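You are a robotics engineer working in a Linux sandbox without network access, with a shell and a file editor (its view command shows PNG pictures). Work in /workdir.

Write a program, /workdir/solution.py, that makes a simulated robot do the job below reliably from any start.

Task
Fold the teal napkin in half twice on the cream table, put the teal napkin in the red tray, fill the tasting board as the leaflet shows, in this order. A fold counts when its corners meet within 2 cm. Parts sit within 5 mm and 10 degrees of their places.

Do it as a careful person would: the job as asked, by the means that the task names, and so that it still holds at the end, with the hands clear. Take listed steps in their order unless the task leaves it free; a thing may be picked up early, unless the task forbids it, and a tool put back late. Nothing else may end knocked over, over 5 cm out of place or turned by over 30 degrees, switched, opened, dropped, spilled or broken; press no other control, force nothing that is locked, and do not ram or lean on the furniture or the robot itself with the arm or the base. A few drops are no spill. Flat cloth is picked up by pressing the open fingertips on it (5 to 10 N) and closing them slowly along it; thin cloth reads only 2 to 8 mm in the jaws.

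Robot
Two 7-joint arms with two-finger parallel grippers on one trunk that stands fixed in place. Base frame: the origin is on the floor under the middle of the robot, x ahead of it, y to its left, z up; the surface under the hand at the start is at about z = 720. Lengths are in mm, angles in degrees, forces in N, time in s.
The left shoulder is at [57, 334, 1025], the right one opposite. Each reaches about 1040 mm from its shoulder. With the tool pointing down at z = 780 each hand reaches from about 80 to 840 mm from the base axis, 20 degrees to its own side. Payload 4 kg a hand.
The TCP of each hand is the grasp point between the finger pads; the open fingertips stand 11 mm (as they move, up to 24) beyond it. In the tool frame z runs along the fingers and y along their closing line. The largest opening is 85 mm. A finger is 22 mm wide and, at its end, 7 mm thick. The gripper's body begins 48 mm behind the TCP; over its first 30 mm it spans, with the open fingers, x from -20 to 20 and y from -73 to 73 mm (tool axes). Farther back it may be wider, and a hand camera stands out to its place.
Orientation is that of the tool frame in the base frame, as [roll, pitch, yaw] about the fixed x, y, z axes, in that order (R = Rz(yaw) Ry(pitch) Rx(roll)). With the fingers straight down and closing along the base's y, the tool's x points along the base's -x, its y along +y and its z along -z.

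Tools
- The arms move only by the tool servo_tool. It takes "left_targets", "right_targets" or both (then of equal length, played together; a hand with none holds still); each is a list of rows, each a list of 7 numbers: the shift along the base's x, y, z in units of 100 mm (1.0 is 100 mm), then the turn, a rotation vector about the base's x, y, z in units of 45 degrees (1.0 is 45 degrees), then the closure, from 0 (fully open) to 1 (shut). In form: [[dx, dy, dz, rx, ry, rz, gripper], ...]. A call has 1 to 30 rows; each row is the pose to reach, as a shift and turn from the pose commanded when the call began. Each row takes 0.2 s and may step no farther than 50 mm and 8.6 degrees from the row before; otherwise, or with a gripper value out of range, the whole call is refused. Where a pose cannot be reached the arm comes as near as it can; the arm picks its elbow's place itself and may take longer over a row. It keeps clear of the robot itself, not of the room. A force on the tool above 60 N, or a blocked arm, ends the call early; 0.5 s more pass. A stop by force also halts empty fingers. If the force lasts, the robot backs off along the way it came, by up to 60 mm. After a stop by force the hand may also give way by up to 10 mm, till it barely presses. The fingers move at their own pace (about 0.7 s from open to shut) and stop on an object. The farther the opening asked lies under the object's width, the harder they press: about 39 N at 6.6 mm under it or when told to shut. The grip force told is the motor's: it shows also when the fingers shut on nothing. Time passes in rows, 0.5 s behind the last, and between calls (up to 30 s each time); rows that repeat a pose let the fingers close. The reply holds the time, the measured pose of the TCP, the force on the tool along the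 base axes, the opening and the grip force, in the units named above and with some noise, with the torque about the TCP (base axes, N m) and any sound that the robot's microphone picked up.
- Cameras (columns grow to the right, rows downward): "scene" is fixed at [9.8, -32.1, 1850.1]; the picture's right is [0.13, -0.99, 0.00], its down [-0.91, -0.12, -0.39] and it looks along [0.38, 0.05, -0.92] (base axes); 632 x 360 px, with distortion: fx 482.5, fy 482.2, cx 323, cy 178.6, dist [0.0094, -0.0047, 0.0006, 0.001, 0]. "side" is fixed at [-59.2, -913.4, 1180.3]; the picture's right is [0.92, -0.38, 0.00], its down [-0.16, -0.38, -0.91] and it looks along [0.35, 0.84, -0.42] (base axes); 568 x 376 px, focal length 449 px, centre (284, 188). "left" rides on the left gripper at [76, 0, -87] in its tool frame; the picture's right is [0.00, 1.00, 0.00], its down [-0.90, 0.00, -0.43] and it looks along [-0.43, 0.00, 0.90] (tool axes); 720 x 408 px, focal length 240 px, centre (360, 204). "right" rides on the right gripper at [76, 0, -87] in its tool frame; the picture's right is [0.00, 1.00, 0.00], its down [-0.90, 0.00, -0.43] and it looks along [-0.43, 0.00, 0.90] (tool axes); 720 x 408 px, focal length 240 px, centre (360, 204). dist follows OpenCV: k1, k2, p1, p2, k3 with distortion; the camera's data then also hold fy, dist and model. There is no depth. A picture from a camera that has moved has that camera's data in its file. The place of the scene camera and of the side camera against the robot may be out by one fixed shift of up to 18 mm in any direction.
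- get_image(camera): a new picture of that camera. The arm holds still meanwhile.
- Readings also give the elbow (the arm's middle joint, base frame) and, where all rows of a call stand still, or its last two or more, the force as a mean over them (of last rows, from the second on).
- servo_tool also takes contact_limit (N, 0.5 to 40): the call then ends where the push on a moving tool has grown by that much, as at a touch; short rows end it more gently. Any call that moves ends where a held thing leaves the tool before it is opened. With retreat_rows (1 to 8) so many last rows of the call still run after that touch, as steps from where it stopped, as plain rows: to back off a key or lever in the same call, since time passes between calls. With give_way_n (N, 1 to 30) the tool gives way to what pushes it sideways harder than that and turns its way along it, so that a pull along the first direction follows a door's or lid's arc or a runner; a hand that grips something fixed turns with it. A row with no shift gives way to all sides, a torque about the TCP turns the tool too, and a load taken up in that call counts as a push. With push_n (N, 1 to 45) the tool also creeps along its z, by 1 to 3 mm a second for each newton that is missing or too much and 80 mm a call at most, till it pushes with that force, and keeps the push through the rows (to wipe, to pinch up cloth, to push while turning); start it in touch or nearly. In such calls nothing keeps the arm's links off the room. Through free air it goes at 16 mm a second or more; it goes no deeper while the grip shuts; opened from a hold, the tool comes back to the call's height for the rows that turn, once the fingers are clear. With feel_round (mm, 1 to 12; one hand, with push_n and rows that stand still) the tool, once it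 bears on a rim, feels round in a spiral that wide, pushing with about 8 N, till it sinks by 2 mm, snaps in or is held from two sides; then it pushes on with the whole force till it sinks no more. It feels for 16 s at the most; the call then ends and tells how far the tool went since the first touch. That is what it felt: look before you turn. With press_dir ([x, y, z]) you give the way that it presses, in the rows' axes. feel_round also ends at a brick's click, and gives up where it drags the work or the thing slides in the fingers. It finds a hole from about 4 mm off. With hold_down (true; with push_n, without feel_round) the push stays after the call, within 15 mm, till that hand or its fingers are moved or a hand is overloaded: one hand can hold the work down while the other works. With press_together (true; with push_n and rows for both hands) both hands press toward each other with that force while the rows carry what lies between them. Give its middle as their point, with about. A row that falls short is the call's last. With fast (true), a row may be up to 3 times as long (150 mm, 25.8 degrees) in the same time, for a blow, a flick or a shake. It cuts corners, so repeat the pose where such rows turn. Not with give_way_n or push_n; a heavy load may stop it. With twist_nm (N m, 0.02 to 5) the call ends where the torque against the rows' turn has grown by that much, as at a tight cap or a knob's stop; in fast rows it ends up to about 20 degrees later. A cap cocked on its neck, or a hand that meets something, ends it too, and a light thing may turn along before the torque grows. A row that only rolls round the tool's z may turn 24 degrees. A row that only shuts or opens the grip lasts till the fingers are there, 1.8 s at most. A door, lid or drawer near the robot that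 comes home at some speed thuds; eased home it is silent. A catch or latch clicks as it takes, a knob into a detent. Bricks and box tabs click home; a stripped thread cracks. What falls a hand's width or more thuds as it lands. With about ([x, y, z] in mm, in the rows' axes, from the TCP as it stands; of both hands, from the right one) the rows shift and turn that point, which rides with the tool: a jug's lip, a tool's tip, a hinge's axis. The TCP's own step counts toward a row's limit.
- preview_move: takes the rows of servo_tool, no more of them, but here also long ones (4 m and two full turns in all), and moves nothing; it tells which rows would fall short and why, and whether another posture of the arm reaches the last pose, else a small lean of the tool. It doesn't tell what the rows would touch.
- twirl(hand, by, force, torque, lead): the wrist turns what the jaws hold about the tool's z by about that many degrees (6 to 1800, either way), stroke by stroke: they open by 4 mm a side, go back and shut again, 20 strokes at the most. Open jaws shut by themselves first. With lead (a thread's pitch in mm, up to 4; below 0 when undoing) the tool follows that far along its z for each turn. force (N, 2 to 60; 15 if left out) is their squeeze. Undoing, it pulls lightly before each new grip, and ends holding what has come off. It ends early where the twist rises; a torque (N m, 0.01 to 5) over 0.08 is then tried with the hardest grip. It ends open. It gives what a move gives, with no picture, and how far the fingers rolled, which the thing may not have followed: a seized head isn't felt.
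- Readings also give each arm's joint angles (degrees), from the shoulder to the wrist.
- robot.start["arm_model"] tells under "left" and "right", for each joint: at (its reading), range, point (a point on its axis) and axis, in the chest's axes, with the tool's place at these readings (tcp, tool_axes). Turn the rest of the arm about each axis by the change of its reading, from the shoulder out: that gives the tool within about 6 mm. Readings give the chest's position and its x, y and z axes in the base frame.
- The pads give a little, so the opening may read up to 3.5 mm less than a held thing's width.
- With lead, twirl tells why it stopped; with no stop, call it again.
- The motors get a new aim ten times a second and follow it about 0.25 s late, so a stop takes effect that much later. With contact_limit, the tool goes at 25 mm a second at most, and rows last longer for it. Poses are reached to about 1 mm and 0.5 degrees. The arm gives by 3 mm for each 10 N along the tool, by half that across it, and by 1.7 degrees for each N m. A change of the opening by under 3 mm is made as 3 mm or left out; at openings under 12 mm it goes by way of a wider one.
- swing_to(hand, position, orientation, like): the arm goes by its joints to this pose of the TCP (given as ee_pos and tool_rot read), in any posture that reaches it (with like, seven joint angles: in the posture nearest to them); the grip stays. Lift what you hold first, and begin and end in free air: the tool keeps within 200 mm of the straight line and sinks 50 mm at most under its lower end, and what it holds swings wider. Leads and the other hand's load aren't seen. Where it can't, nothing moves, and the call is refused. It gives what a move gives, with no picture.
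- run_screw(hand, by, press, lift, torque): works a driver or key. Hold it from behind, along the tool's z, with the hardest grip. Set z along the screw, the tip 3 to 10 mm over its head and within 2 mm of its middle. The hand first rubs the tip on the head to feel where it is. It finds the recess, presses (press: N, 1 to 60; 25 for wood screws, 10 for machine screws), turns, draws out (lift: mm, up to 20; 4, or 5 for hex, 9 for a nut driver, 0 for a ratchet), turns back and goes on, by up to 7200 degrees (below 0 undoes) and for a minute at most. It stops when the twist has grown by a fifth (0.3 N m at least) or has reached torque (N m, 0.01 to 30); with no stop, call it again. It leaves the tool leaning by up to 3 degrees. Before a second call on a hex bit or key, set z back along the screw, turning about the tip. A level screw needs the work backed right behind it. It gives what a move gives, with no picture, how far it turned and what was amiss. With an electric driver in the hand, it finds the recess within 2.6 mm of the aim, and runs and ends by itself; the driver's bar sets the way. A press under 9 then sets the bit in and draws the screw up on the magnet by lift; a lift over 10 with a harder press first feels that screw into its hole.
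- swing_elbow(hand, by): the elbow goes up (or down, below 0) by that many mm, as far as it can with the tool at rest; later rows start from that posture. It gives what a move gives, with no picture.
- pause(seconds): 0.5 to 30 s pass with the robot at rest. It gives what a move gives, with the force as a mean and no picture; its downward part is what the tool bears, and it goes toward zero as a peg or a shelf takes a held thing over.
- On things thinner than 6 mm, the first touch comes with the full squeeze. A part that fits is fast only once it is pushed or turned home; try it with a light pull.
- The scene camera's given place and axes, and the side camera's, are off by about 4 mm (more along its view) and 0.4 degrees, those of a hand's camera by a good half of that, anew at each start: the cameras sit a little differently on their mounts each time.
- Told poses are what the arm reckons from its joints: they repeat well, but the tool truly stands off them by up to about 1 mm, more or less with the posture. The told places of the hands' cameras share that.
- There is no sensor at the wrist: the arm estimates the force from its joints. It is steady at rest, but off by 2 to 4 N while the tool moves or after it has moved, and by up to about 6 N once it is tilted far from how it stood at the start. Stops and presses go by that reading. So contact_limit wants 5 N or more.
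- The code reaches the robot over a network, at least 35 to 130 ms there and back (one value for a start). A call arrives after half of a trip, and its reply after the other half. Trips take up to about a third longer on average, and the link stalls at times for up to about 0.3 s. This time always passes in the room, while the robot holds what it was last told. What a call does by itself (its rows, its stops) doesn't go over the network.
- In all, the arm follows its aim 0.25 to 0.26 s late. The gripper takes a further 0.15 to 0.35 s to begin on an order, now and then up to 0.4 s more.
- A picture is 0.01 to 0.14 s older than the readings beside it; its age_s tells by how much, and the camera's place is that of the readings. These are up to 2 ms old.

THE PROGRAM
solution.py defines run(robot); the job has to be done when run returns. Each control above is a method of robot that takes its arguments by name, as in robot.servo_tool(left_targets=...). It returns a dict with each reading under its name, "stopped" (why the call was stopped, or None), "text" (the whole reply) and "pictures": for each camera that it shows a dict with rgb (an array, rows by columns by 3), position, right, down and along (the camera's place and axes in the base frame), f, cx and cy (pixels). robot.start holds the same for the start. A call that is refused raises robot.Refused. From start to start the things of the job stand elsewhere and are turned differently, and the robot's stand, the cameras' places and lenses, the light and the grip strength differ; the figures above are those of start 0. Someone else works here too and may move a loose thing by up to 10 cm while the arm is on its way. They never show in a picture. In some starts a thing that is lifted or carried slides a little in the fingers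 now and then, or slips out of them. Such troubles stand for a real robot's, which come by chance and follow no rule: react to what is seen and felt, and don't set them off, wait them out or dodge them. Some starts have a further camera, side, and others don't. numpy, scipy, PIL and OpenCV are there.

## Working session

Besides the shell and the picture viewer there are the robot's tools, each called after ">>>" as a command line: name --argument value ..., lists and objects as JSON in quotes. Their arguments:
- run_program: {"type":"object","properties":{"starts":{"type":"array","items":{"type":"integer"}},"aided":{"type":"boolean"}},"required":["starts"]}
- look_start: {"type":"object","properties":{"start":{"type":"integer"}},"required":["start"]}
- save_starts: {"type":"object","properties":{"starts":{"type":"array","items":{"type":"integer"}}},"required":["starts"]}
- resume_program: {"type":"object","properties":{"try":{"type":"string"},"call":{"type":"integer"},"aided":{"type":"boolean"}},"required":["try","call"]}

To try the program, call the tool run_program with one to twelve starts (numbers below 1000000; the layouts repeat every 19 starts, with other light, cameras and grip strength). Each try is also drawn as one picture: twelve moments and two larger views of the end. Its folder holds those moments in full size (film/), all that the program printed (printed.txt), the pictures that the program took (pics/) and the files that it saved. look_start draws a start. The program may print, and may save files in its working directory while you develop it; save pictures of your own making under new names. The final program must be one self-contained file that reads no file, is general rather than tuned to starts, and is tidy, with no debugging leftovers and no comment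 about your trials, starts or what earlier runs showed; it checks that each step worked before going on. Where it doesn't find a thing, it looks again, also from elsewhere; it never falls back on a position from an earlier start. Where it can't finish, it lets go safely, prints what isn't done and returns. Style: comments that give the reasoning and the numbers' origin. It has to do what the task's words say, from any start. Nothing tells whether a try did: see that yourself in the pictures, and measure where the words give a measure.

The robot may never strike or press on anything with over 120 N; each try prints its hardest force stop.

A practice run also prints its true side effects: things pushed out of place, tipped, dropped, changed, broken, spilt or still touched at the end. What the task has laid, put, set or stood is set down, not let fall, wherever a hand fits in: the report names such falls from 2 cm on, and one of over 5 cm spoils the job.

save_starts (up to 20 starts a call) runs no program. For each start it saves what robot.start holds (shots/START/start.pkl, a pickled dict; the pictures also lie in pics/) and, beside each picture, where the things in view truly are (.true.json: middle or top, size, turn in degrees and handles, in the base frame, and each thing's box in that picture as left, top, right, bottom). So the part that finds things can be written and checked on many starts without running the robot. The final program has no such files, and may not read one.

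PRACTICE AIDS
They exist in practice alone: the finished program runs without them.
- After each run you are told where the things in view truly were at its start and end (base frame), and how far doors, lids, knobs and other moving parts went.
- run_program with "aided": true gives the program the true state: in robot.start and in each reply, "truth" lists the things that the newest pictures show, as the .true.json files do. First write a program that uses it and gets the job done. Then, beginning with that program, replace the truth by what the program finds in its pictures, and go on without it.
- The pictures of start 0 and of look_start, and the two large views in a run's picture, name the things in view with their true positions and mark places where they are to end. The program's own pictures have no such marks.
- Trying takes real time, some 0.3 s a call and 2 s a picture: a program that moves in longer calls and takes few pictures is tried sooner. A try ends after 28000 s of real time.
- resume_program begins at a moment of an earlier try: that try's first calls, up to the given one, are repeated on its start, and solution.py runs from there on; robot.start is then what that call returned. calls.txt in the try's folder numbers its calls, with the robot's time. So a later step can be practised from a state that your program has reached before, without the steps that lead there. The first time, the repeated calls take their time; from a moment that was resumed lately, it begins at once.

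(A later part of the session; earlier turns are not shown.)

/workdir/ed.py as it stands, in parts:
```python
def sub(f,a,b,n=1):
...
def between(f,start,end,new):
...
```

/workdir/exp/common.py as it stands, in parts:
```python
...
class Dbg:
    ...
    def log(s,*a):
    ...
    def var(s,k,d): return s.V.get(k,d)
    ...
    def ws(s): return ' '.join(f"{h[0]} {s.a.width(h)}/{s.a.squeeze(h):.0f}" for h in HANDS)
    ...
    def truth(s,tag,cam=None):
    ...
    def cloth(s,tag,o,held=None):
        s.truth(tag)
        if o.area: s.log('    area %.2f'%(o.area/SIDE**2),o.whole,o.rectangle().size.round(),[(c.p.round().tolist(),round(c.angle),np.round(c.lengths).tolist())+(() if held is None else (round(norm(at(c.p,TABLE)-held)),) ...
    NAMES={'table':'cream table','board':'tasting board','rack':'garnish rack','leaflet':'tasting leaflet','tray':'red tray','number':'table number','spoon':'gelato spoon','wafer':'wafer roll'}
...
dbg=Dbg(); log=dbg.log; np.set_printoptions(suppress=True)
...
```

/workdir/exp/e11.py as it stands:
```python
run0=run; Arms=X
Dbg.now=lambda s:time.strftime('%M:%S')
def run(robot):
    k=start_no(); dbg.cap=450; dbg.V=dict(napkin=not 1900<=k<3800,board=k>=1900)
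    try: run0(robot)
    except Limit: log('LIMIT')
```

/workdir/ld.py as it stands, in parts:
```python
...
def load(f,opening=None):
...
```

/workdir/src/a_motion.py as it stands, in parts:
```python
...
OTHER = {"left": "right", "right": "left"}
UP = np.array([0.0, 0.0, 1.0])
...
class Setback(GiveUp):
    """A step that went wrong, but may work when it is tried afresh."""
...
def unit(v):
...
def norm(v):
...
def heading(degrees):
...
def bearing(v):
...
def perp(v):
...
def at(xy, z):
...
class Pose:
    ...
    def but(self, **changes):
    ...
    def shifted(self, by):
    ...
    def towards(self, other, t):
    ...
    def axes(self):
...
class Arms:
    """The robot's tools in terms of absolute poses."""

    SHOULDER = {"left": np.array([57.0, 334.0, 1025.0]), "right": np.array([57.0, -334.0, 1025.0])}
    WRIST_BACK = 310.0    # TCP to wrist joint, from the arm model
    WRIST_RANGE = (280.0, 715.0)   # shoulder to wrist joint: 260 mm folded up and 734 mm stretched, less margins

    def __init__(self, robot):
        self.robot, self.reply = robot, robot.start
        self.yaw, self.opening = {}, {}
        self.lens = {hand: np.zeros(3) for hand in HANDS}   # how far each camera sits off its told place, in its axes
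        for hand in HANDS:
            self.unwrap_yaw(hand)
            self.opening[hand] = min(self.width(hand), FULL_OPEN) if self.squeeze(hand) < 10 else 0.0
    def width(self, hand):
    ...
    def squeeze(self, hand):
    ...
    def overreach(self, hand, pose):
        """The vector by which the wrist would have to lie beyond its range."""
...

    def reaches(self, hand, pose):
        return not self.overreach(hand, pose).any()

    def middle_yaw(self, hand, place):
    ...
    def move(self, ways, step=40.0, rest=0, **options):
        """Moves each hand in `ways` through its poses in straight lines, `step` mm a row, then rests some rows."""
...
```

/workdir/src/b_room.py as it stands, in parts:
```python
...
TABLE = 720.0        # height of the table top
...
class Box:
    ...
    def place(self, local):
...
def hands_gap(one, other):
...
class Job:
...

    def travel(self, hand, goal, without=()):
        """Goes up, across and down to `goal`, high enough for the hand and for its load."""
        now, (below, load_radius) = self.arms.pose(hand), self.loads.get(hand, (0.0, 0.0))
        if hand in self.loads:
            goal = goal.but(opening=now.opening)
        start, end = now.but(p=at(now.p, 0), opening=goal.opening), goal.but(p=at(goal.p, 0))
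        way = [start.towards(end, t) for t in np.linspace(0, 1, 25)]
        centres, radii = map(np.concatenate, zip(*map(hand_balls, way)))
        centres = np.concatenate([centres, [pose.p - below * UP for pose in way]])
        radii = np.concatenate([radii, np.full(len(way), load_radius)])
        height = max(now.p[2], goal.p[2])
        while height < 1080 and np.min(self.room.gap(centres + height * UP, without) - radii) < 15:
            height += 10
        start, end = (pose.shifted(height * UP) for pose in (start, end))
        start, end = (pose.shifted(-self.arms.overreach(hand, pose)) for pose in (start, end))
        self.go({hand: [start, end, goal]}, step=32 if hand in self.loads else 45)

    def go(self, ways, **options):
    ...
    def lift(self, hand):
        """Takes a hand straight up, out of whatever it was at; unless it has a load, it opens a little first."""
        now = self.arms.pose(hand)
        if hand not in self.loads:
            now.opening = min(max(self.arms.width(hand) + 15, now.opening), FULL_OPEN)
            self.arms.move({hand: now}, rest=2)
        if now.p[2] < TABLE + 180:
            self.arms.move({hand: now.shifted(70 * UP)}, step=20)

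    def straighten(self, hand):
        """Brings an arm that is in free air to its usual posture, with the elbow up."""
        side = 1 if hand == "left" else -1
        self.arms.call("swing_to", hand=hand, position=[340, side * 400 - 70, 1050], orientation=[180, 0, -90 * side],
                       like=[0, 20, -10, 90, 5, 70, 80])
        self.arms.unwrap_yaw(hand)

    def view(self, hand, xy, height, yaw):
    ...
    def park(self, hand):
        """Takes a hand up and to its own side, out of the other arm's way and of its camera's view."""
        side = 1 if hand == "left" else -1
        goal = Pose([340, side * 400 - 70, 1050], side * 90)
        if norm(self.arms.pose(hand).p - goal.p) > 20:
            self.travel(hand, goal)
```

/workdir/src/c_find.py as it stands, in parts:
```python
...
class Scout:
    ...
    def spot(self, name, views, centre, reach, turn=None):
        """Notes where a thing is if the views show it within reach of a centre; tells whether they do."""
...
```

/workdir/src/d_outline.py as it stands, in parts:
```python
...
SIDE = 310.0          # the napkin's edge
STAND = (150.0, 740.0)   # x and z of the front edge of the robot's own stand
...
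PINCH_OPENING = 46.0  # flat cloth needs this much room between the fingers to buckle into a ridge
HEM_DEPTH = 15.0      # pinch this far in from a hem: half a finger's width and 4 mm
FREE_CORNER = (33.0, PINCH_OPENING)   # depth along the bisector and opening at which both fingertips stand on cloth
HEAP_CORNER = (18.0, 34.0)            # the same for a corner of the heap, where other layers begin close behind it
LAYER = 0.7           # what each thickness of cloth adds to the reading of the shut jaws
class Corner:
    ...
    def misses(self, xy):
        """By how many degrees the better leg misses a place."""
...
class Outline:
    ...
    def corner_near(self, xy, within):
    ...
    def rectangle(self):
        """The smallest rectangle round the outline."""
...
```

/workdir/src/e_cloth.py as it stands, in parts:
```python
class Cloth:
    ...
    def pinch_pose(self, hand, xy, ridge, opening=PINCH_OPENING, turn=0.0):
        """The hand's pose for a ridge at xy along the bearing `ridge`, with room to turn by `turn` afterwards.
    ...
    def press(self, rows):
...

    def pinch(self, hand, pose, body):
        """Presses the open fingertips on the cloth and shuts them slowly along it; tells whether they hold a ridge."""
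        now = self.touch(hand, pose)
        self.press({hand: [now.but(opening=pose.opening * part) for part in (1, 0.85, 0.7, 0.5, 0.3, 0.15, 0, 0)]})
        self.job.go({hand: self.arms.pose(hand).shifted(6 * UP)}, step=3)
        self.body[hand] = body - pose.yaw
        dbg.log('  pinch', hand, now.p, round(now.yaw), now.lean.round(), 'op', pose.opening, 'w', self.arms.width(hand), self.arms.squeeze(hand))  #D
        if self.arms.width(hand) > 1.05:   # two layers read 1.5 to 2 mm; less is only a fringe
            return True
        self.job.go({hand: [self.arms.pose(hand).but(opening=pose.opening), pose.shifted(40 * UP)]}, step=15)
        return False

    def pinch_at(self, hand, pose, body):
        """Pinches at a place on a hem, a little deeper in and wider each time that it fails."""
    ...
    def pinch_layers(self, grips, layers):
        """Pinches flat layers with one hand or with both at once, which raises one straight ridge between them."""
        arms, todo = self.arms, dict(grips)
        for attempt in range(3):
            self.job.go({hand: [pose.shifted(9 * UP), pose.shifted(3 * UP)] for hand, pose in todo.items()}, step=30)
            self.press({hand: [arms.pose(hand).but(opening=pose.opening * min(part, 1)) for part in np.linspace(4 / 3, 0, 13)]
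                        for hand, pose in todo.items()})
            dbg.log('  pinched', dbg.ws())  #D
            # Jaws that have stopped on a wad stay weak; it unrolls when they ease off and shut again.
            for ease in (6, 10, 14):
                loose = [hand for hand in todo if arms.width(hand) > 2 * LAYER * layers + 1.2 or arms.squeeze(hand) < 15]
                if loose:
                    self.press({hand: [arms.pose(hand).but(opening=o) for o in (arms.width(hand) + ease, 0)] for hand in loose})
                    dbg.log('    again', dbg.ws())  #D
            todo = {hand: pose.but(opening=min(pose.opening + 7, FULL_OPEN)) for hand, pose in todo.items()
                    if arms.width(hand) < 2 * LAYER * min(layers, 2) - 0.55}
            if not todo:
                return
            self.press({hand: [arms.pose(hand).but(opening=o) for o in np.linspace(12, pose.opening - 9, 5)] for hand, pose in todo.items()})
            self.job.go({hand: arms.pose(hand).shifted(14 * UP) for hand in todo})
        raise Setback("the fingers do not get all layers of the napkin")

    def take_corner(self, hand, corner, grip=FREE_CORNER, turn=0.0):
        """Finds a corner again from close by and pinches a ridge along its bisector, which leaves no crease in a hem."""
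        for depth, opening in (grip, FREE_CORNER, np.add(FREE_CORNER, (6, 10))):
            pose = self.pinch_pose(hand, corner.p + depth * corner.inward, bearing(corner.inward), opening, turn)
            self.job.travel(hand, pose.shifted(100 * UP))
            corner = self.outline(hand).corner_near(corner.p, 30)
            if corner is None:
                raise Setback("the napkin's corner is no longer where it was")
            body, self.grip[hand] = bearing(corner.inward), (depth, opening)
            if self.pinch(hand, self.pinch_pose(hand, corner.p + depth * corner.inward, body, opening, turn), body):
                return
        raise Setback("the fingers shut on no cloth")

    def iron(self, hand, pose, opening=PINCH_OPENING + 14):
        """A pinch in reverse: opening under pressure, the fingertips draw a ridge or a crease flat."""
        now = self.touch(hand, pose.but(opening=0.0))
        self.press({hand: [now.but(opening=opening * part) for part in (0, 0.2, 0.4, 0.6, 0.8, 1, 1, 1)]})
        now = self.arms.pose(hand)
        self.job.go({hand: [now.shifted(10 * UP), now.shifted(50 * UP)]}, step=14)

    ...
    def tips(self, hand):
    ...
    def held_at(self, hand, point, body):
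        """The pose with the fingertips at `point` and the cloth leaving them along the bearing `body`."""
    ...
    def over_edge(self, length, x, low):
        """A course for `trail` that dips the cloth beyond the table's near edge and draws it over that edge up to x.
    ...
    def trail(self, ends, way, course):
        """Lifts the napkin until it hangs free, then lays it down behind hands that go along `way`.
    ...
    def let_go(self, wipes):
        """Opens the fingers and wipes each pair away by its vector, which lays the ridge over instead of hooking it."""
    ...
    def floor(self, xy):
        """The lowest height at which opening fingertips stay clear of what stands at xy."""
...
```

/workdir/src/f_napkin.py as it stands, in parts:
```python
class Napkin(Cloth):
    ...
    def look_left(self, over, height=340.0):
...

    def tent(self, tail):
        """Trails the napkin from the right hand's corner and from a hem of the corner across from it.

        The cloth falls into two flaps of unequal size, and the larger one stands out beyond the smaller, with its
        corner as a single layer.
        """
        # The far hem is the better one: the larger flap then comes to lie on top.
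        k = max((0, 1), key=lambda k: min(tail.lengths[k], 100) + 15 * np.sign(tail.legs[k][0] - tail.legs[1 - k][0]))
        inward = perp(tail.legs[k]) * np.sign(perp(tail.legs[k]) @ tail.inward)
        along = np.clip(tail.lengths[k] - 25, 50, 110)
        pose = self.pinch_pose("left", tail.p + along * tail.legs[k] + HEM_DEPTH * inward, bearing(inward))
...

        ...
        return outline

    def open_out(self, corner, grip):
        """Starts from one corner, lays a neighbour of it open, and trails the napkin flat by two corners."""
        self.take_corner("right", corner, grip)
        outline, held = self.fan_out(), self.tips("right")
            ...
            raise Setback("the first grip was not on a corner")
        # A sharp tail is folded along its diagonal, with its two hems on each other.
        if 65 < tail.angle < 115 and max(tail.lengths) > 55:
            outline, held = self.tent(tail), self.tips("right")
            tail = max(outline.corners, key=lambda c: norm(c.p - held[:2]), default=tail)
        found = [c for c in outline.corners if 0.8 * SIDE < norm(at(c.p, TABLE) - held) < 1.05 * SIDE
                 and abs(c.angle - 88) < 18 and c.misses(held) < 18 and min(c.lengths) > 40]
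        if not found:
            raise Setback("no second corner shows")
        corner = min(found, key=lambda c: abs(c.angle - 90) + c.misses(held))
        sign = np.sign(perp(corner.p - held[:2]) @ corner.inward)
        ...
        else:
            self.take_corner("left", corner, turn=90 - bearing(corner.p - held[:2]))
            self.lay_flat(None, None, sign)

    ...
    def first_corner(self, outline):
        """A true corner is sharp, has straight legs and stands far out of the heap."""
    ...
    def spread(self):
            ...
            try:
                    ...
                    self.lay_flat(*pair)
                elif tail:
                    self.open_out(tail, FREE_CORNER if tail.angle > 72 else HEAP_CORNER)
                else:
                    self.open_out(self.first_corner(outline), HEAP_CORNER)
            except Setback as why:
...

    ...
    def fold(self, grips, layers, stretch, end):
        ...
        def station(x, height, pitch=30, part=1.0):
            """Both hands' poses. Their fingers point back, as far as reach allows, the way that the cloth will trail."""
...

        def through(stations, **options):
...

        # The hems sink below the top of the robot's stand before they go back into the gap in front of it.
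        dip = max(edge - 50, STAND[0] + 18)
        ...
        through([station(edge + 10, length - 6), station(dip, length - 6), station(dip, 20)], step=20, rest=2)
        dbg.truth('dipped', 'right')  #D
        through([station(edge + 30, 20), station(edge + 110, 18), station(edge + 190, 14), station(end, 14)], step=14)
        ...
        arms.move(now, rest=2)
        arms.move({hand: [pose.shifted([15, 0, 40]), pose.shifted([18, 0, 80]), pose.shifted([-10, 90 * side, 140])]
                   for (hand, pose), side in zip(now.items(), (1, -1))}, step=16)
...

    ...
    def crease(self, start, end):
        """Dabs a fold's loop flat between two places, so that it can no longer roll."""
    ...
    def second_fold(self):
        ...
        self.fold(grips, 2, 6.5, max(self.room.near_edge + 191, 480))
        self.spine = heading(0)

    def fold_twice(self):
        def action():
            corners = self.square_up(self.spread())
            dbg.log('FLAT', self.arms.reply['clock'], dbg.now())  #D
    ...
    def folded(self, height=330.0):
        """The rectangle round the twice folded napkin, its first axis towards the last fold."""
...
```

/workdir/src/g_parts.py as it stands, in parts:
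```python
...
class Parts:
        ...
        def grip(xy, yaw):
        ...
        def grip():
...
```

```bash
cd /workdir && cat ed.py m1.py && cat src/g_parts.py
```

```text
def sub(f,a,b,n=1):
    s=open(f).read(); assert a in s,(f,a); open(f,'w').write(s.replace(a,b) if n==0 else s.replace(a,b,n))
def between(f,start,end,new):
    s=open(f).read(); i=s.index(start); j=s.index(end,i) if end else len(s); open(f,'w').write(s[:i]+new+s[j:])
import sys,os; sys.path.insert(0,'/workdir'); os.makedirs('/tmp/mk_start0',exist_ok=True); os.chdir('/tmp/mk_start0')
import numpy as np, solution as S, mock, ds
O=dict(ni=S.Napkin.__init__,ji=S.Job.__init__,sl=S.Napkin.slide,ff=S.Parts.find_foot,lo=S.Parts.lower,gr=S.Parts.grasp,it=S.Napkin.iron)
for K in map(int,sys.argv[1:]):
    k=K%19; S.start_no=lambda:K; T=ds.full(k)
    print('start',K); open('log.txt','w'); S.dbg.a=None; m=mock.Mock(k); st={}; m.start['truth']=T
    def ini(s,job,c): O['ni'](s,job,c); st['n']=s
    def ji(s,a,r): O['ji'](s,a,r); st['room']=m.room=r
    S.Napkin.__init__=ini; S.Job.__init__=ji
    def match(views,name,centre,reach,yaw=0,turn=0,slots=None,allowed=None):
        if name in st['room'].things: return st['room'].things[name],1
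        t=ds.named(T,S.dbg.NAMES.get(name,name+' taster')); size,h,r=S.SHAPES[name]
        if not t: return S.Box(st['room'].table.place((194,400)),0,size,h,r),1
        return S.Box(ds.pos(t[0]),S.wrap(t[0]['yaw'],90),size,h,r),1
    S.match=match; S.View.hole=lambda s,mouth,r,w=6:mouth; S.dbg.contrast=0; S.View.peg_end=lambda s,foot,r:foot; S.dbg.band=0; S.rate=lambda *a:[1]; S.LAYER=0.5
    def grasp(s,pose,foot,w,*r): m.part=w; O['gr'](s,pose,foot,w,*r)
    def lower(s,mouth,turn,depth,f=7): return O['lo'](s,mouth,turn,min(depth,12),f)
    S.Parts.grasp=grasp; S.Parts.lower=lower
    heap=ds.pos(ds.named(T,'teal napkin')[0])[:2]+np.array([[0,110],[60,20],[50,-70],[-60,-80],[-70,30]])
    def render(fs):
        n=st.get('n')
        if n is None or n.spot is None: return heap
        sp=n.spot
        if 'fan_out' in fs: st['p']=n.tips('right')[:2]+np.array([[0,0],[70,210],[80,320],[0,400],[-85,315],[-70,190]])
        elif 'tent' in fs and 'look_left' in fs:
            h=n.tips('right')[:2]; st['p']=h+np.array([[0,0],[-234,200],[-40,430],[0,390]])@sp.axes; st['flat']=1
        elif 'take_corner' in fs: pass
        elif 'square_up' in fs or 'first_fold' in fs: st['p']=sp.corners()
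        elif 'spread' in fs: st['p']=sp.corners()+[[6,6],[0,0],[-6,-6],[0,0]] if st.get('flat') else st.get('p',heap)
        elif 'second_fold' in fs and 'fold' not in fs:
            st['p']=S.Box(n.centre,sp.yaw,(146,315),0).corners() if not st.get('slid') else S.Box(n.centre,0,(315,146),0).corners()
        elif n.spine is not None and 'into_tray' in fs and 'folded' in fs and st.get('ironed'): st['p']=S.Box(n.centre,S.bearing(n.spine),(150,150),0).corners()
        elif n.spine is not None: st['p']=S.Box(n.centre,S.bearing(n.spine),(150,150),0).corners()
        return st.get('p',heap)
    def slide(s,*a): O['sl'](s,*a); st['slid']=1
    S.Napkin.slide=slide; m.render=render
    S.run(m)
    print('  ',[l.strip()[:90] for l in open('log.txt') if l.startswith(('spot','SETB','GIVE'))])


# ----------------------------------------------------------- tasting board

class Parts:
    """Moves the tasters and pegs with the left hand."""

    TASTER_GRIP = 43.0   # TCP above a taster's foot: the pads then hold its rim and stay clear of the board
    WELL_DEPTH = 14.0

    def __init__(self, job, scout):
        self.job, self.arms, self.room, self.scout = job, job.arms, job.room, scout
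        self.taken = None   # the pose in which the held part was taken
        self.foot = None    # its lower end, in the tool's axes
        self.seated = {}    # what is in the board, with its place in the board's axes

    # ---- handling

    def foot_place(self):
        pose = self.arms.pose("left")
        return pose.p + pose.axes @ self.foot

    def with_foot_at(self, point, turn):
        pose = self.taken.turned(turn)
        return pose.but(p=point - pose.axes @ self.foot)

    def roomiest(self, poses, without):
        """Of some poses, the nearest one that has room enough."""
        def merit(pose):
            turn = abs(pose.yaw - self.arms.yaw["left"])
            return min(self.room.hand_gap(pose, without), 12) - 0.02 * turn - 0.1 * norm(pose.lean) - norm(self.arms.overreach("left", pose))
        return max(poses, key=merit)

    def yaws(self, place):
        return self.arms.middle_yaw("left", place) + np.arange(-140, 141, 10)

    def holds(self):
        """Empty jaws either reach their opening without force, or are shut."""
        if self.arms.squeeze("left") < 1.2 or self.arms.width("left") < 1.5:
            self.job.loads.pop("left", None)
        return "left" in self.job.loads

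    def carry(self, goal, without=()):
        self.job.travel("left", goal, without)
        if not self.holds():
            raise Setback("the part slipped from the fingers")

    def grasp(self, pose, foot, width, opening, radius):
        """Goes down round a part, shuts the jaws to `opening`, and lifts the part clear of its hole."""
        self.job.go({"left": pose.shifted(32 * UP)}, step=30)
        self.job.go({"left": pose}, step=5, contact_limit=10)
        self.job.go({"left": pose.but(opening=opening)}, rest=3)
        self.taken = self.arms.pose("left")
        self.foot = self.taken.axes.T @ (foot - self.taken.p) * [1, 0, 1]   # the jaws have centred it
        dbg.part('gripped', self)  #D
        if self.arms.width("left") < width + 3:
            self.job.loads["left"] = (norm(self.foot), radius)
        if not self.holds():
            raise Setback("the fingers missed the part")
        self.job.go({"left": self.taken.shifted(28 * UP)}, step=10)

    def release(self, opening):
        """Lets go, rises, and gives the picture from there."""
        now = self.arms.pose("left").but(opening=opening)
        self.job.loads.pop("left", None)
        self.arms.move({"left": now}, rest=3)
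        self.arms.move({"left": [now.shifted(15 * UP), now.shifted(55 * UP)]}, step=16)
        dbg.part('released')  #D
        return self.arms.picture("left")

    def lower(self, mouth, turn, depth, force=7):
        """Lowers the part at a place until it bears or is that deep; gives how far below the place its foot has come."""
        above = self.with_foot_at(mouth + 6 * UP, turn)
        self.job.go({"left": above}, step=16)
        self.job.go({"left": above})   # a second go takes out what the first fell short by
        dbg.part('above', self, mouth)  #D
        self.arms.move({"left": above.shifted(-(depth + 6) * UP)}, step=2.5, contact_limit=force)
        dbg.part('lowered', self, mouth)  #D
        if not self.holds():
            raise Setback("the part slipped from the fingers")
        return mouth[2] - self.foot_place()[2]

    def feel_in(self, mouth):
        """Feels round for the hole that the part has missed; gives the same as `lower`."""
        self.arms.play({"left": [self.arms.pose("left")] * 3}, push_n=8, press_dir=[0, 0, -1], feel_round=4)
        dbg.part('felt', self, mouth); dbg.log(self.arms.reply['text'][:200])  #D
        return mouth[2] - self.foot_place()[2]

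    def bare_places(self, without=()):
        """Places on the table round the board, and how far each is from the nearest thing or edge."""
        places = self.room.things["board"].place(lattice(np.arange(-90, 270, 10), np.arange(-200, 210, 10), [0])[:, :2])
        return places, np.minimum(self.room.gap(places, without), -self.room.table.distance(places))

    # ---- board

    def board_place(self, local, height=BOARD_TOP):
        return at(self.room.things["board"].place(local), TABLE + height)

    def find_board(self):
        """Finds the board anew; what is in it has moved with it."""
        self.scout.search("board")
        board = self.room.things["board"]
        view = self.job.view("left", board.centre, 250 + self.job.loads.get("left", (0,))[0] / 2, 180)
        seen = [(local, place[:2]) for local, place in self.scout.holes(view) if local not in self.seated.values()]
        if seen:
            board.centre = board.centre + np.median([place - board.place(local) for local, place in seen], axis=0)
        for name, local in self.seated.items():
            self.room.things[name].centre = board.place(local)
        dbg.found('board', board, len(seen))  #D

    # ---- tasters

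    def taster_top(self, name):
        """Finds the hole in the top of the taster that the hand hovers over."""
        view = self.arms.picture("left")
        box = self.scout.confirm(name, view)
        top = view.hole(at(box.centre, TABLE + TASTER_TOP), PEGS["wafer"].bore, 8)
        if top is None:
            raise Setback(f"the {name} taster's top is not to be seen")
        return top[:2]

    def take_taster(self, name):
        def grip(xy, yaw):
            return self.job.leaning("left", at(xy, TABLE + self.TASTER_GRIP), 0, yaw, 70.0, level=True)

        if self.holds():
            return
        centre = self.room.things[name].centre
        pose = self.roomiest([grip(centre, yaw) for yaw in self.yaws(centre)], [name])
        self.job.travel("left", pose.shifted(85 * UP))
        centre = self.room.things[name].centre = self.taster_top(name)
        dbg.aim(name + ' taster', centre)  #D
        self.grasp(grip(centre, pose.yaw), at(centre, TABLE), 49.5, 45.0, 28)

    def over(self, name, foot, height):
        """Carries the held taster to above a place, turned so that the jaws have room to open; gives that turn."""
        poses = [self.with_foot_at(foot, yaw - self.taken.yaw).but(opening=62.0) for yaw in self.yaws(foot)]
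        turn = self.roomiest(poses, [name]).yaw - self.taken.yaw
        self.carry(self.with_foot_at(foot + height * UP, turn), [name])
        return turn

    def stand(self, name, area=None):
        """Stands the held taster on the nearest free place, well away from an area if one is given."""
        places, free = self.bare_places([name])
        merit = np.minimum(free, 62) - 0.01 * np.linalg.norm(places - self.foot_place()[:2], axis=1)
        foot = at(places[np.argmax(merit + (np.minimum(area.distance(places) - 130, 0) if area else 0))], TABLE)
        self.lower(foot, self.over(name, foot, 25), 12)
        self.room.things[name].centre = foot[:2]
        self.release(64.0)

    def clear_away(self, area):
        """Moves the tasters that are near an area of the table to free places on the left."""
        def set_aside(name):
            self.take_taster(name)
            self.stand(name, area)

        for name in sorted(FLAVOURS, key=lambda name: -self.room.things[name].centre[1]):
            if area.distance(self.room.things[name].centre) < 78:
                self.job.park("right")
                self.job.retry(lambda: set_aside(name), lambda: self.recover(name))

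    def seat_taster(self, name):
        self.take_taster(name)
        mouth = self.board_place(WELLS[name])
        turn = self.over(name, mouth - 10 * UP, 60)
        # The taster hides its well, but the board's edges show whether that is still in its place.
        board = self.room.things["board"]
        rating = rate([self.arms.picture("left")], model("board"), board.centre[None], board.yaw)[0]
        dbg.log('  board there %.2f' % rating)  #D
        if rating < 0.2:
            raise Setback("the board was not where it had been")
        depth = self.lower(mouth, turn, self.WELL_DEPTH + 10)
        if depth < 6:
            depth = self.feel_in(mouth)
        if depth < 6:
            self.job.lift("left")
            self.stand(name)
            raise Setback(f"the {name} taster would not go into its well")
        box = self.room.things[name]
        box.centre = mouth[:2]
        top = self.release(62.0).hole(mouth + (TASTER_TOP - self.WELL_DEPTH) * UP, PEGS["wafer"].bore)
        dbg.log('  top', None if top is None else (top - mouth).round(1))  #D
        if top is None:
            raise Setback(f"the {name} taster does not sit in its well")
        box.height, self.seated[name] = box.height + BOARD_TOP - self.WELL_DEPTH, WELLS[name]

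    # ---- pegs

    def take_peg(self, kind):
        """Takes the peg of that kind that is nearest to the hand's camera, with the jaws on its flat faces."""
        if self.holds():
            return
        peg, slot = PEGS[kind], min((y for y, other in self.room.slots.items() if other == kind), default=None)
        if slot is None:
            raise GiveUp(f"no {kind} is left in the rack")

        def grip():
            rack = self.room.things["rack"]
            foot = at(rack.place((0, slot)), TABLE + RACK_FLOOR)
            return self.job.leaning("left", foot + (peg.length - 4) * UP, 0, rack.yaw + 90, 28.0, level=True), foot

        self.job.travel("left", self.job.in_reach("left", grip()[0].shifted(110 * UP)))
        self.scout.confirm("rack", self.arms.picture("left"))
        dbg.aim(kind, grip()[1])  #D
        self.grasp(*grip(), peg.thickness, peg.squeeze_to, 15)
        del self.room.slots[slot]

    def find_foot(self, kind, mouth, turn):
        """Holds the peg over bare table near a place, and measures where its end is, at the height taken for it."""
        places, free = self.bare_places()
        background = places[np.argmax(np.minimum(free, 45) - 0.02 * np.linalg.norm(places - mouth[:2] - [100, 0], axis=1))]
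        pose = self.with_foot_at(at(background, max(mouth[2] + 35, TABLE + 80)), turn)
        foot = pose.p + pose.axes @ self.foot
        sight = foot - pose.p - pose.axes @ HAND_CAMERA
        self.carry(pose.shifted(at(sight[:2] * (foot[2] - TABLE) / sight[2], 0)))
        foot = self.arms.picture("left").peg_end(self.foot_place(), PEGS[kind].end)
        if foot is None:
            raise Setback(f"the {kind}'s end is not to be seen")
        dbg.part('foot %s w %.1f' % ((foot - self.foot_place())[:2].round(1), dbg.band), self)  #D
        pose = self.arms.pose("left")
        self.foot = pose.axes.T @ (foot - pose.p)

    def insert(self, kind, name, local, height):
        """Takes a peg and sets it into the hole at that place of the board and that height."""
        peg, board, mouth = PEGS[kind], self.room.things["board"], self.board_place(local, height)
        self.take_peg(kind)
        turn = board.yaw + 90 - self.taken.yaw
        for attempt in range(3):
            self.find_foot(kind, mouth, turn)
            self.carry(self.with_foot_at(mouth + 35 * UP, turn))
            found = self.arms.picture("left").hole(mouth, peg.bore)
            dbg.log('  hole', None if found is None else (found - mouth).round(1), round(dbg.contrast, 2))  #D
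            if found is None:
                raise Setback(f"the hole for the {kind} is not to be seen")
            # A wafer would break if it were driven home, so it is let go just short of the bottom.
            depth = self.lower(found, turn, peg.depth - 3, 5) if kind == "wafer" else self.lower(found, turn, peg.depth + 10)
            if depth < 6 and attempt:
                depth = self.feel_in(found)
            if depth >= 6:
                break
            # It has touched beside the hole, which tells its true length below the fingers.
            self.foot = self.foot + self.arms.pose("left").axes.T @ (min(depth, 0) * UP)
        else:
            raise Setback(f"the {kind} would not go into its hole")
        view, foot = self.release(24.0), height - peg.depth
        # A peg may lean in its hole, which moves its upper part by some millimetres.
        leans = found[:2] + lattice(range(-8, 9, 2), range(-8, 9, 4), [0])[:, :2]
        rating = rate([view], [(kind, peg_points(kind, (0, 0), foot))], leans, board.yaw).max()
        dbg.log('  stands %.2f' % rating)  #D
        if rating < 0.3:
            raise Setback(f"the {kind} does not stand in its hole")
        self.room.things[name] = Box(found, board.yaw, (peg.thickness, peg.width), foot + peg.length)
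        self.seated[name] = local

    # ---- all

    def recover(self, source):
        """Gets the hand clear, and finds the part's source again if it was lost."""
        holding = self.holds()
        dbg.part('LOST' if not holding else 'recover')  #D
        self.job.lift("left")
        if not holding:
            self.scout.search(source)

    def put_back(self):
        """Sets a part that could not be placed down where it was taken."""
        if self.holds():
            self.job.lift("left")
            self.carry(self.taken.shifted(45 * UP))
            self.arms.move({"left": self.taken}, step=3, contact_limit=6)
            self.release(self.arms.width("left") + 15)
        elif self.arms.pose("left").p[2] < TABLE + 90:
            self.job.lift("left")

    def fill(self):
        """Goes through the leaflet's steps in their order; gives what was left undone."""
        def into_board(local, kind):
            name = f"{kind} in hole {list(HOLES).index(local) + 1}"
            return name, "rack", partial(self.insert, kind, name, local, BOARD_TOP)

        def wafer(flavour):
            if flavour not in self.seated:
                raise GiveUp("its taster is not in the board")
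            self.insert("wafer", "wafer in " + flavour, WELLS[flavour], BOARD_TOP - self.WELL_DEPTH + TASTER_TOP)

        def recover(source):
            self.recover(source)
            self.find_board()

        pegs, undone = [into_board(local, kind) for local, kind in HOLES.items()], []
        steps = pegs[:1] + [(name + " taster", name, partial(self.seat_taster, name)) for name in FLAVOURS]
        steps += [("wafer in " + name, "rack", partial(wafer, name)) for name in FLAVOURS] + pegs[1:]
        self.job.park("right")
        for name, source, action in steps:
            dbg.log('STEP', name, self.arms.reply['clock'])  #D
            try:
                self.job.retry(action, partial(recover, source), 4)
            except GiveUp as why:
                undone.append(f"{name}: {why}")
                dbg.log('GIVEUP', undone[-1])  #D
                self.put_back()
        return undone
```

```bash
cd /workdir && cp -r src src_045 && python3 - <<'E'
from ed import *
f='src/a_motion.py'
sub(f,'''    WRIST_BACK = 310.0    # TCP to wrist joint, from the arm model
''','''    UPPER_ARM, FOREARM, WRIST_BACK = 421.0, 314.0, 310.0   # from the arm model; the last runs from the wrist joint to the TCP
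''')
sub(f,'''    def reaches(self, hand, pose):
        return not self.overreach(hand, pose).any()
''','''    def wrist_bend(self, hand, pose):
        """The angle between the forearm and the tool when the elbow is up."""
        arm = pose.p - self.WRIST_BACK * pose.axes[:, 2] - self.SHOULDER[hand]
        way, length = unit(arm), np.clip(norm(arm), *self.WRIST_RANGE)
        along = (length ** 2 + self.FOREARM ** 2 - self.UPPER_ARM ** 2) / (2 * length * self.FOREARM)
        forearm = along * way + np.sqrt(1 - along ** 2) * unit(way * way[2] - UP)
        return float(np.degrees(np.arccos(forearm @ pose.axes[:, 2])))

    def reaches(self, hand, pose):
        return not self.overreach(hand, pose).any() and self.wrist_bend(hand, pose) < 110   # that joint ends at 117
''')
f='src/b_room.py'
between(f,'    def travel(self','        now, (below','''    def route(self, hand, goal, without=()):
        """The way up, across and down to `goal`, high enough for the hand and for its load."""
''')
sub(f,'''        start, end = (pose.shifted(-self.arms.overreach(hand, pose)) for pose in (start, end))
        self.go({hand: [start, end, goal]}, step=32 if hand in self.loads else 45)
''','''        if hand not in self.loads:
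            start, end = (pose if self.arms.wrist_bend(hand, pose) < 105 else pose.but(lean=(0, 0)) for pose in (start, end))
        return [pose.shifted(-self.arms.overreach(hand, pose)) for pose in (start, end)] + [goal]

    def travel(self, hand, goal, without=()):
        """Goes to `goal`; if the other hand is idle and near the way, that one is parked first."""
        start, end, goal = self.route(hand, goal, without)
        other = self.arms.pose(OTHER[hand])
        if OTHER[hand] not in self.loads and other.opening > 30 and other.p[2] > TABLE + 120:
            if min(hands_gap(pose, other) for pose in (start.towards(end, 0.5), end, goal)) < 70:
                self.park(OTHER[hand])
        self.go({hand: [start, end, goal]}, step=32 if hand in self.loads else 45)
''')
sub(f,'''        if norm(self.arms.pose(hand).p - goal.p) > 20:
            self.travel(hand, goal)
''','''        if norm(self.arms.pose(hand).p - goal.p) > 20 and self.arms.move({hand: self.route(hand, goal)}, step=45):
            self.lift(hand)
            self.straighten(hand)
''')
f='src/e_cloth.py'
sub(f,'''        self.job.go({hand: self.arms.pose(hand).shifted(6 * UP)}, step=3)
''','''        self.tighten([hand], 2)
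        self.job.go({hand: self.arms.pose(hand).shifted(6 * UP)}, step=3)
''')
between(f,'            # Jaws that have stopped on a wad','            todo = {hand: pose.but(opening=min','''            self.tighten(todo, layers)
''')
sub(f,'''    def pinch(self, hand, pose, body):''','''    def tighten(self, hands, layers):
        """Jaws that have stopped on a wad stay weak; it unrolls when they ease off and shut again."""
        arms = self.arms
        for ease in (6, 10, 14):
            loose = [hand for hand in hands if arms.width(hand) > 2 * LAYER * layers + 1.2 or arms.squeeze(hand) < 12]
            if loose:
                dbg.log('    wad', dbg.ws())  #D
                self.press({hand: [arms.pose(hand).but(opening=o) for o in (arms.width(hand) + ease, 0)] for hand in loose})
                dbg.log('    again', dbg.ws())  #D

    def pinch(self, hand, pose, body):''')
between(f,'    def take_corner(self','    def iron(self','''    def take_corner(self, hand, corner, grip=FREE_CORNER, turn=0.0, single=False):
        """Finds a corner again from close by and pinches a ridge along its bisector, which leaves no crease in a hem.

        With `single` it wants the upper layer alone: the less room between the fingers, the fewer layers rise.
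        """
        depth, opening = grip
        for attempt in range(3):
            pose = self.pinch_pose(hand, corner.p + depth * corner.inward, bearing(corner.inward), opening, turn)
            self.job.travel(hand, pose.shifted(100 * UP))
            corner = self.outline(hand).corner_near(corner.p, 30)
            if corner is None:
                raise Setback("the napkin's corner is no longer where it was")
            body, self.grip[hand] = bearing(corner.inward), (depth, opening)
            pose = self.pinch_pose(hand, corner.p + depth * corner.inward, body, opening, turn)
            if not self.pinch(hand, pose, body):
                depth, opening = depth + 12, opening + 10
            elif single and attempt < 2 and self.arms.width(hand) > 2 * LAYER + 1.1:
                self.iron(hand, pose, opening + 4)
                depth, opening = max(depth - 8, 16), opening - 8
            else:
                return
        raise Setback("the fingers shut on no cloth")

''')
f='src/f_napkin.py'
between(f,'    def tent(self, tail):','    def open_out(self','''    def take_hem(self, tail):
        """Pinches a hem of the tail's corner; gives the span of cloth between the hands, and that hem's skew to it."""
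        # The far hem is the better one: the larger flap then comes to lie on top.
        k = max((0, 1), key=lambda k: min(tail.lengths[k], 100) + 15 * np.sign(tail.legs[k][0] - tail.legs[1 - k][0]))
        inward = perp(tail.legs[k]) * np.sign(perp(tail.legs[k]) @ tail.inward)
        along = np.clip(tail.lengths[k] - 25, 50, 110)
        pose = self.pinch_pose("left", tail.p + along * tail.legs[k] + HEM_DEPTH * inward, bearing(inward))
        self.job.travel("left", pose.shifted(60 * UP))
        self.pinch_at("left", pose, bearing(inward))
        # What the fingers cover and gather does not count.
        inset = self.grip["right"][0] / np.sqrt(2)
        span = np.hypot(SIDE - along - PINCH_OPENING / 2 - inset, SIDE - HEM_DEPTH - 11 - inset) - 8
        dbg.log('  hem', k, np.round(tail.lengths), 'span', round(span))  #D
        return span, 30 * np.sign(perp(self.tips("right")[:2] - pose.p[:2]) @ inward)

    def tent(self, tail):
        """Trails the napkin from the right hand's corner and from the tail; it falls into two flaps, each with a corner.

        Held by a hem of the tail, the flaps are unequal, and the larger one's corner stands out as a single layer.
        But a sharp tail is folded along its diagonal, with its two hems on each other, and is held by its tip.
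        """
        if 65 < tail.angle < 115 and max(tail.lengths) > 75:
            (span, skew), flap = self.take_hem(tail), 0.78 * SIDE
        else:
            self.take_corner("left", tail, HEAP_CORNER)
            span = min(norm(self.tips("left") - self.tips("right")) + 12, np.sqrt(2) * SIDE - self.grip["left"][0] - self.grip["right"][0])
            skew, flap = 0, 0.73 * SIDE
            dbg.log('  tip span', round(span))  #D
        left = np.array([self.room.near_edge + 330, self.spot.centre[1] + 115 + 25 * (not skew)])
        right = left - [0, span]
        self.trail({"left": self.held_at("left", at(left, self.floor(left) + 12), -90 + skew),
                    "right": self.held_at("right", at(right, self.floor(right) + 12), 90 + 7 * bool(skew))},
                   heading(0), self.over_edge(flap, left[0], 18))
        self.let_go({"left": 15 * heading(0)})
        outline = self.look_left(left - [110, 0.4 * span])
        dbg.cloth('tent', outline, self.tips("right"))  #D
        return outline

''')
between(f,'        # A sharp tail is folded along its diagonal, with its two hems on each other.\n        if 65','        if not found:','''        outline, held = self.tent(tail), self.tips("right")
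        tail = max(outline.corners, key=lambda c: norm(c.p - held[:2]), default=tail)
        found = [c for c in outline.corners if 0.78 * SIDE < norm(at(c.p, TABLE) - held) < 1.05 * SIDE
                 and abs(c.angle - 88) < 22 and c.misses(held) < 22 and min(c.lengths) > 20]
''')
sub(f,'''        corner = min(found, key=lambda c: abs(c.angle - 90) + c.misses(held))''','''        corner = min(found, key=lambda c: abs(c.angle - 90) + c.misses(held) - 0.3 * min(*c.lengths, 50))''')
sub(f,'''            self.take_corner("left", corner, turn=90 - bearing(corner.p - held[:2]))''','''            self.take_corner("left", corner, dbg.var('apex', FREE_CORNER), 90 - bearing(corner.p - held[:2]), single=True)''')
sub(f,'''                elif tail:
                    self.open_out(tail, FREE_CORNER if tail.angle > 72 else HEAP_CORNER)
                else:
                    self.open_out(self.first_corner(outline), HEAP_CORNER)''','''                else:
                    self.open_out(tail or self.first_corner(outline))''')
sub(f,'def open_out(self, corner, grip):','def open_out(self, corner):')
sub(f,'self.take_corner("right", corner, grip)','self.take_corner("right", corner, HEAP_CORNER)')
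sub(f,'''        if not found:
''','''        if not found:
            self.tail = tail.p
''')
between(f,'        # The hems sink below the top','''        dbg.truth('dipped', ''','''        # The hems go down in the gap between the table and the robot's stand, which may be only 50 mm wide.
        dip = max(edge - 50, STAND[0] + 22)
        through([station(middle[0], 20, 0, 0), station(middle[0], 60, 0, 0)], step=20)
        dbg.log('  lifted', dbg.ws())  #D
        through([station(middle[0], length + 45, 0, 0), station(edge + 70, length + 45), station(dip, length + 45)], step=20, rest=3)
        dbg.truth('hang', 'right'); dbg.log('  ', dbg.ws())  #D
        through([station(dip, 20)], step=20, rest=2)
''')
sub(f,"pose.shifted([-10, 90 * side, 140])]","pose.shifted([-10, 90 * side, 140]).but(lean=(0, 0))]")
sub(f,'''        self.spine = heading(0)
''','''        self.spine = heading(0)
        box, outline = self.folded()
        loop = box.place([box.size[0] / 2 - 9, 0])
        self.crease(loop - box.axes[1] * SIDE / 4, loop + box.axes[1] * SIDE / 4)
''')
f='exp/e11.py'
sub(f,"dbg.cap=450; dbg.V=dict(","dbg.cap=380; dbg.V=dict(apex=((33,46),(22,36))[k%2],")
f='exp/common.py'
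sub(f,"o.rectangle().size.round(),","o.rectangle().size.round(1),")
E
./build.sh common e11 && timeout 550 python3 m1.py 3800 3801 3802 3803 3804 3805 3806 3807 2>&1 | tail -40
```

```text
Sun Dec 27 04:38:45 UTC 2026
start 3800
    REACH left 729 fold<first_fold<action<retry<fold_twice
    YAW left 164 through<fold<second_fold<action
    YAW right 164 travel<crease<second_fold<action
    YAW right 164 crease<second_fold<action<retry
    ROOM right -5 touch<iron<into_tray<<lambda>
    ROOM right -9 touch<iron<into_tray<<lambda><retry
    ROOM right -22 press<iron<into_tray<<lambda><retry<<lambda>
    ROOM right -9 iron<into_tray<<lambda><retry
Traceback (most recent call last):
  File "/workdir/m1.py", line 37, in <module>
    S.run(m)
    ~~~~~^^^
  File "/workdir/solution.py", line 1956, in run
    try: run0(robot)
         ~~~~^^^^^^^
  File "/workdir/solution.py", line 1884, in run
    attempt("filling the board", lambda: undone.extend(parts.fill()))
    ~~~~~~~^^^^^^^^^^^^^^^^^^^^^^^^^^^^^^^^^^^^^^^^^^^^^^^^^^^^^^^^^^
  File "/workdir/solution.py", line 1857, in attempt
    action()
    ~~~~~~^^
  File "/workdir/solution.py", line 1884, in <lambda>
    attempt("filling the board", lambda: undone.extend(parts.fill()))
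                                                       ~~~~~~~~~~^^
  File "/workdir/solution.py", line 1840, in fill
    self.job.retry(action, partial(recover, source), 4)
    ~~~~~~~~~~~~~~^^^^^^^^^^^^^^^^^^^^^^^^^^^^^^^^^^^^^
  File "/workdir/solution.py", line 532, in retry
    return action()
  File "/workdir/solution.py", line 1791, in insert
    rating = rate([view], [(kind, peg_points(kind, (0, 0), foot))], leans, board.yaw).max()
             ^^^^^^^^^^^^^^^^^^^^^^^^^^^^^^^^^^^^^^^^^^^^^^^^^^^^^^^^^^^^^^^^^^^^^^^^^^^^
AttributeError: 'list' object has no attribute 'max'
```

```bash
cd /workdir && python3 - <<'E'
from ed import *
sub('m1.py','S.rate=lambda *a:[1]','S.rate=lambda *a:np.ones(1)')
sub('m1.py',"np.array([[0,0],[70,210],[80,320],[0,400],[-85,315],[-70,190]])","np.array([[0,0],[70,210],[80,320],[0,400],[-85,315],[-70,190]] if K>=3800 else [[0,0],[-80,200],[-80,260],[(90,-70)[K%2],405],[70,150]] if K%2==0 else [[0,0],[-70,150],[-70,405],[80,260],[80,200]])")
E
timeout 550 python3 m1.py 0 1 2 3 4 5 6 7 8 9 10 11 12 13 14 15 16 17 18 2>&1 | grep -v 'into_tray\|YAW.* 16[0-9]' | cut -c1-150 | tail -70
```

```text
start 1
    REACH left 729 let_go<tent<open_out<spread<action
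    REACH left 728 fold<second_fold<action<retry<fold_twice
The job is done.
   ['spot [ 525. -175.]']
start 2
    REACH left 728 fold<first_fold<action<retry<fold_twice
The job is done.
   ['spot [525. -65.]']
start 3
The job is done.
   ['spot [ 450. -145.]']
start 4
The job is done.
   ['spot [ 450. -110.]']
start 5
The job is done.
   ['spot [450. -70.]']
start 6
    ROOM left -7 travel<over<stand
The job is done.
   ['spot [450. -20.]']
start 7
The job is done.
   ['spot [450. -70.]']
start 8
    REACH left 729 fold<first_fold<action<retry<fold_twice
The job is done.
   ['spot [ 450. -185.]']
start 9
    ROOM left -2 travel<over<stand
    REACH left 730 fold<first_fold<action<retry<fold_twice
The job is done.
   ['spot [525. -70.]']
start 10
    REACH left 729 let_go<tent<open_out<spread<action
    REACH left 728 fold<second_fold<action<retry<fold_twice
The job is done.
   ['spot [ 525. -175.]']
start 11
    REACH left 729 fold<first_fold<action<retry<fold_twice
The job is done.
   ['spot [ 475. -135.]']
start 12
The job is done.
   ['spot [450. -55.]']
start 13
The job is done.
   ['spot [ 450. -165.]']
start 14
    REACH left 729 fold<first_fold<action<retry<fold_twice
The job is done.
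   ['spot [ 450. -135.]']
start 15
    REACH left 729 fold<first_fold<action<retry<fold_twice
The job is done.
   ['spot [ 450. -180.]']
start 16
The job is done.
   ['spot [ 475. -150.]']
start 17
    REACH left 729 let_go<tent<open_out<spread<action
    REACH left 729 fold<first_fold<action<retry<fold_twice
    REACH left 729 fold<second_fold<action<retry<fold_twice
The job is done.
   ['spot [ 525. -170.]']
start 18
    REACH left 729 fold<first_fold<action<retry<fold_twice
The job is done.
   ['spot [ 450. -155.]', 'SETBACK no hand can get at the napkin there']
```

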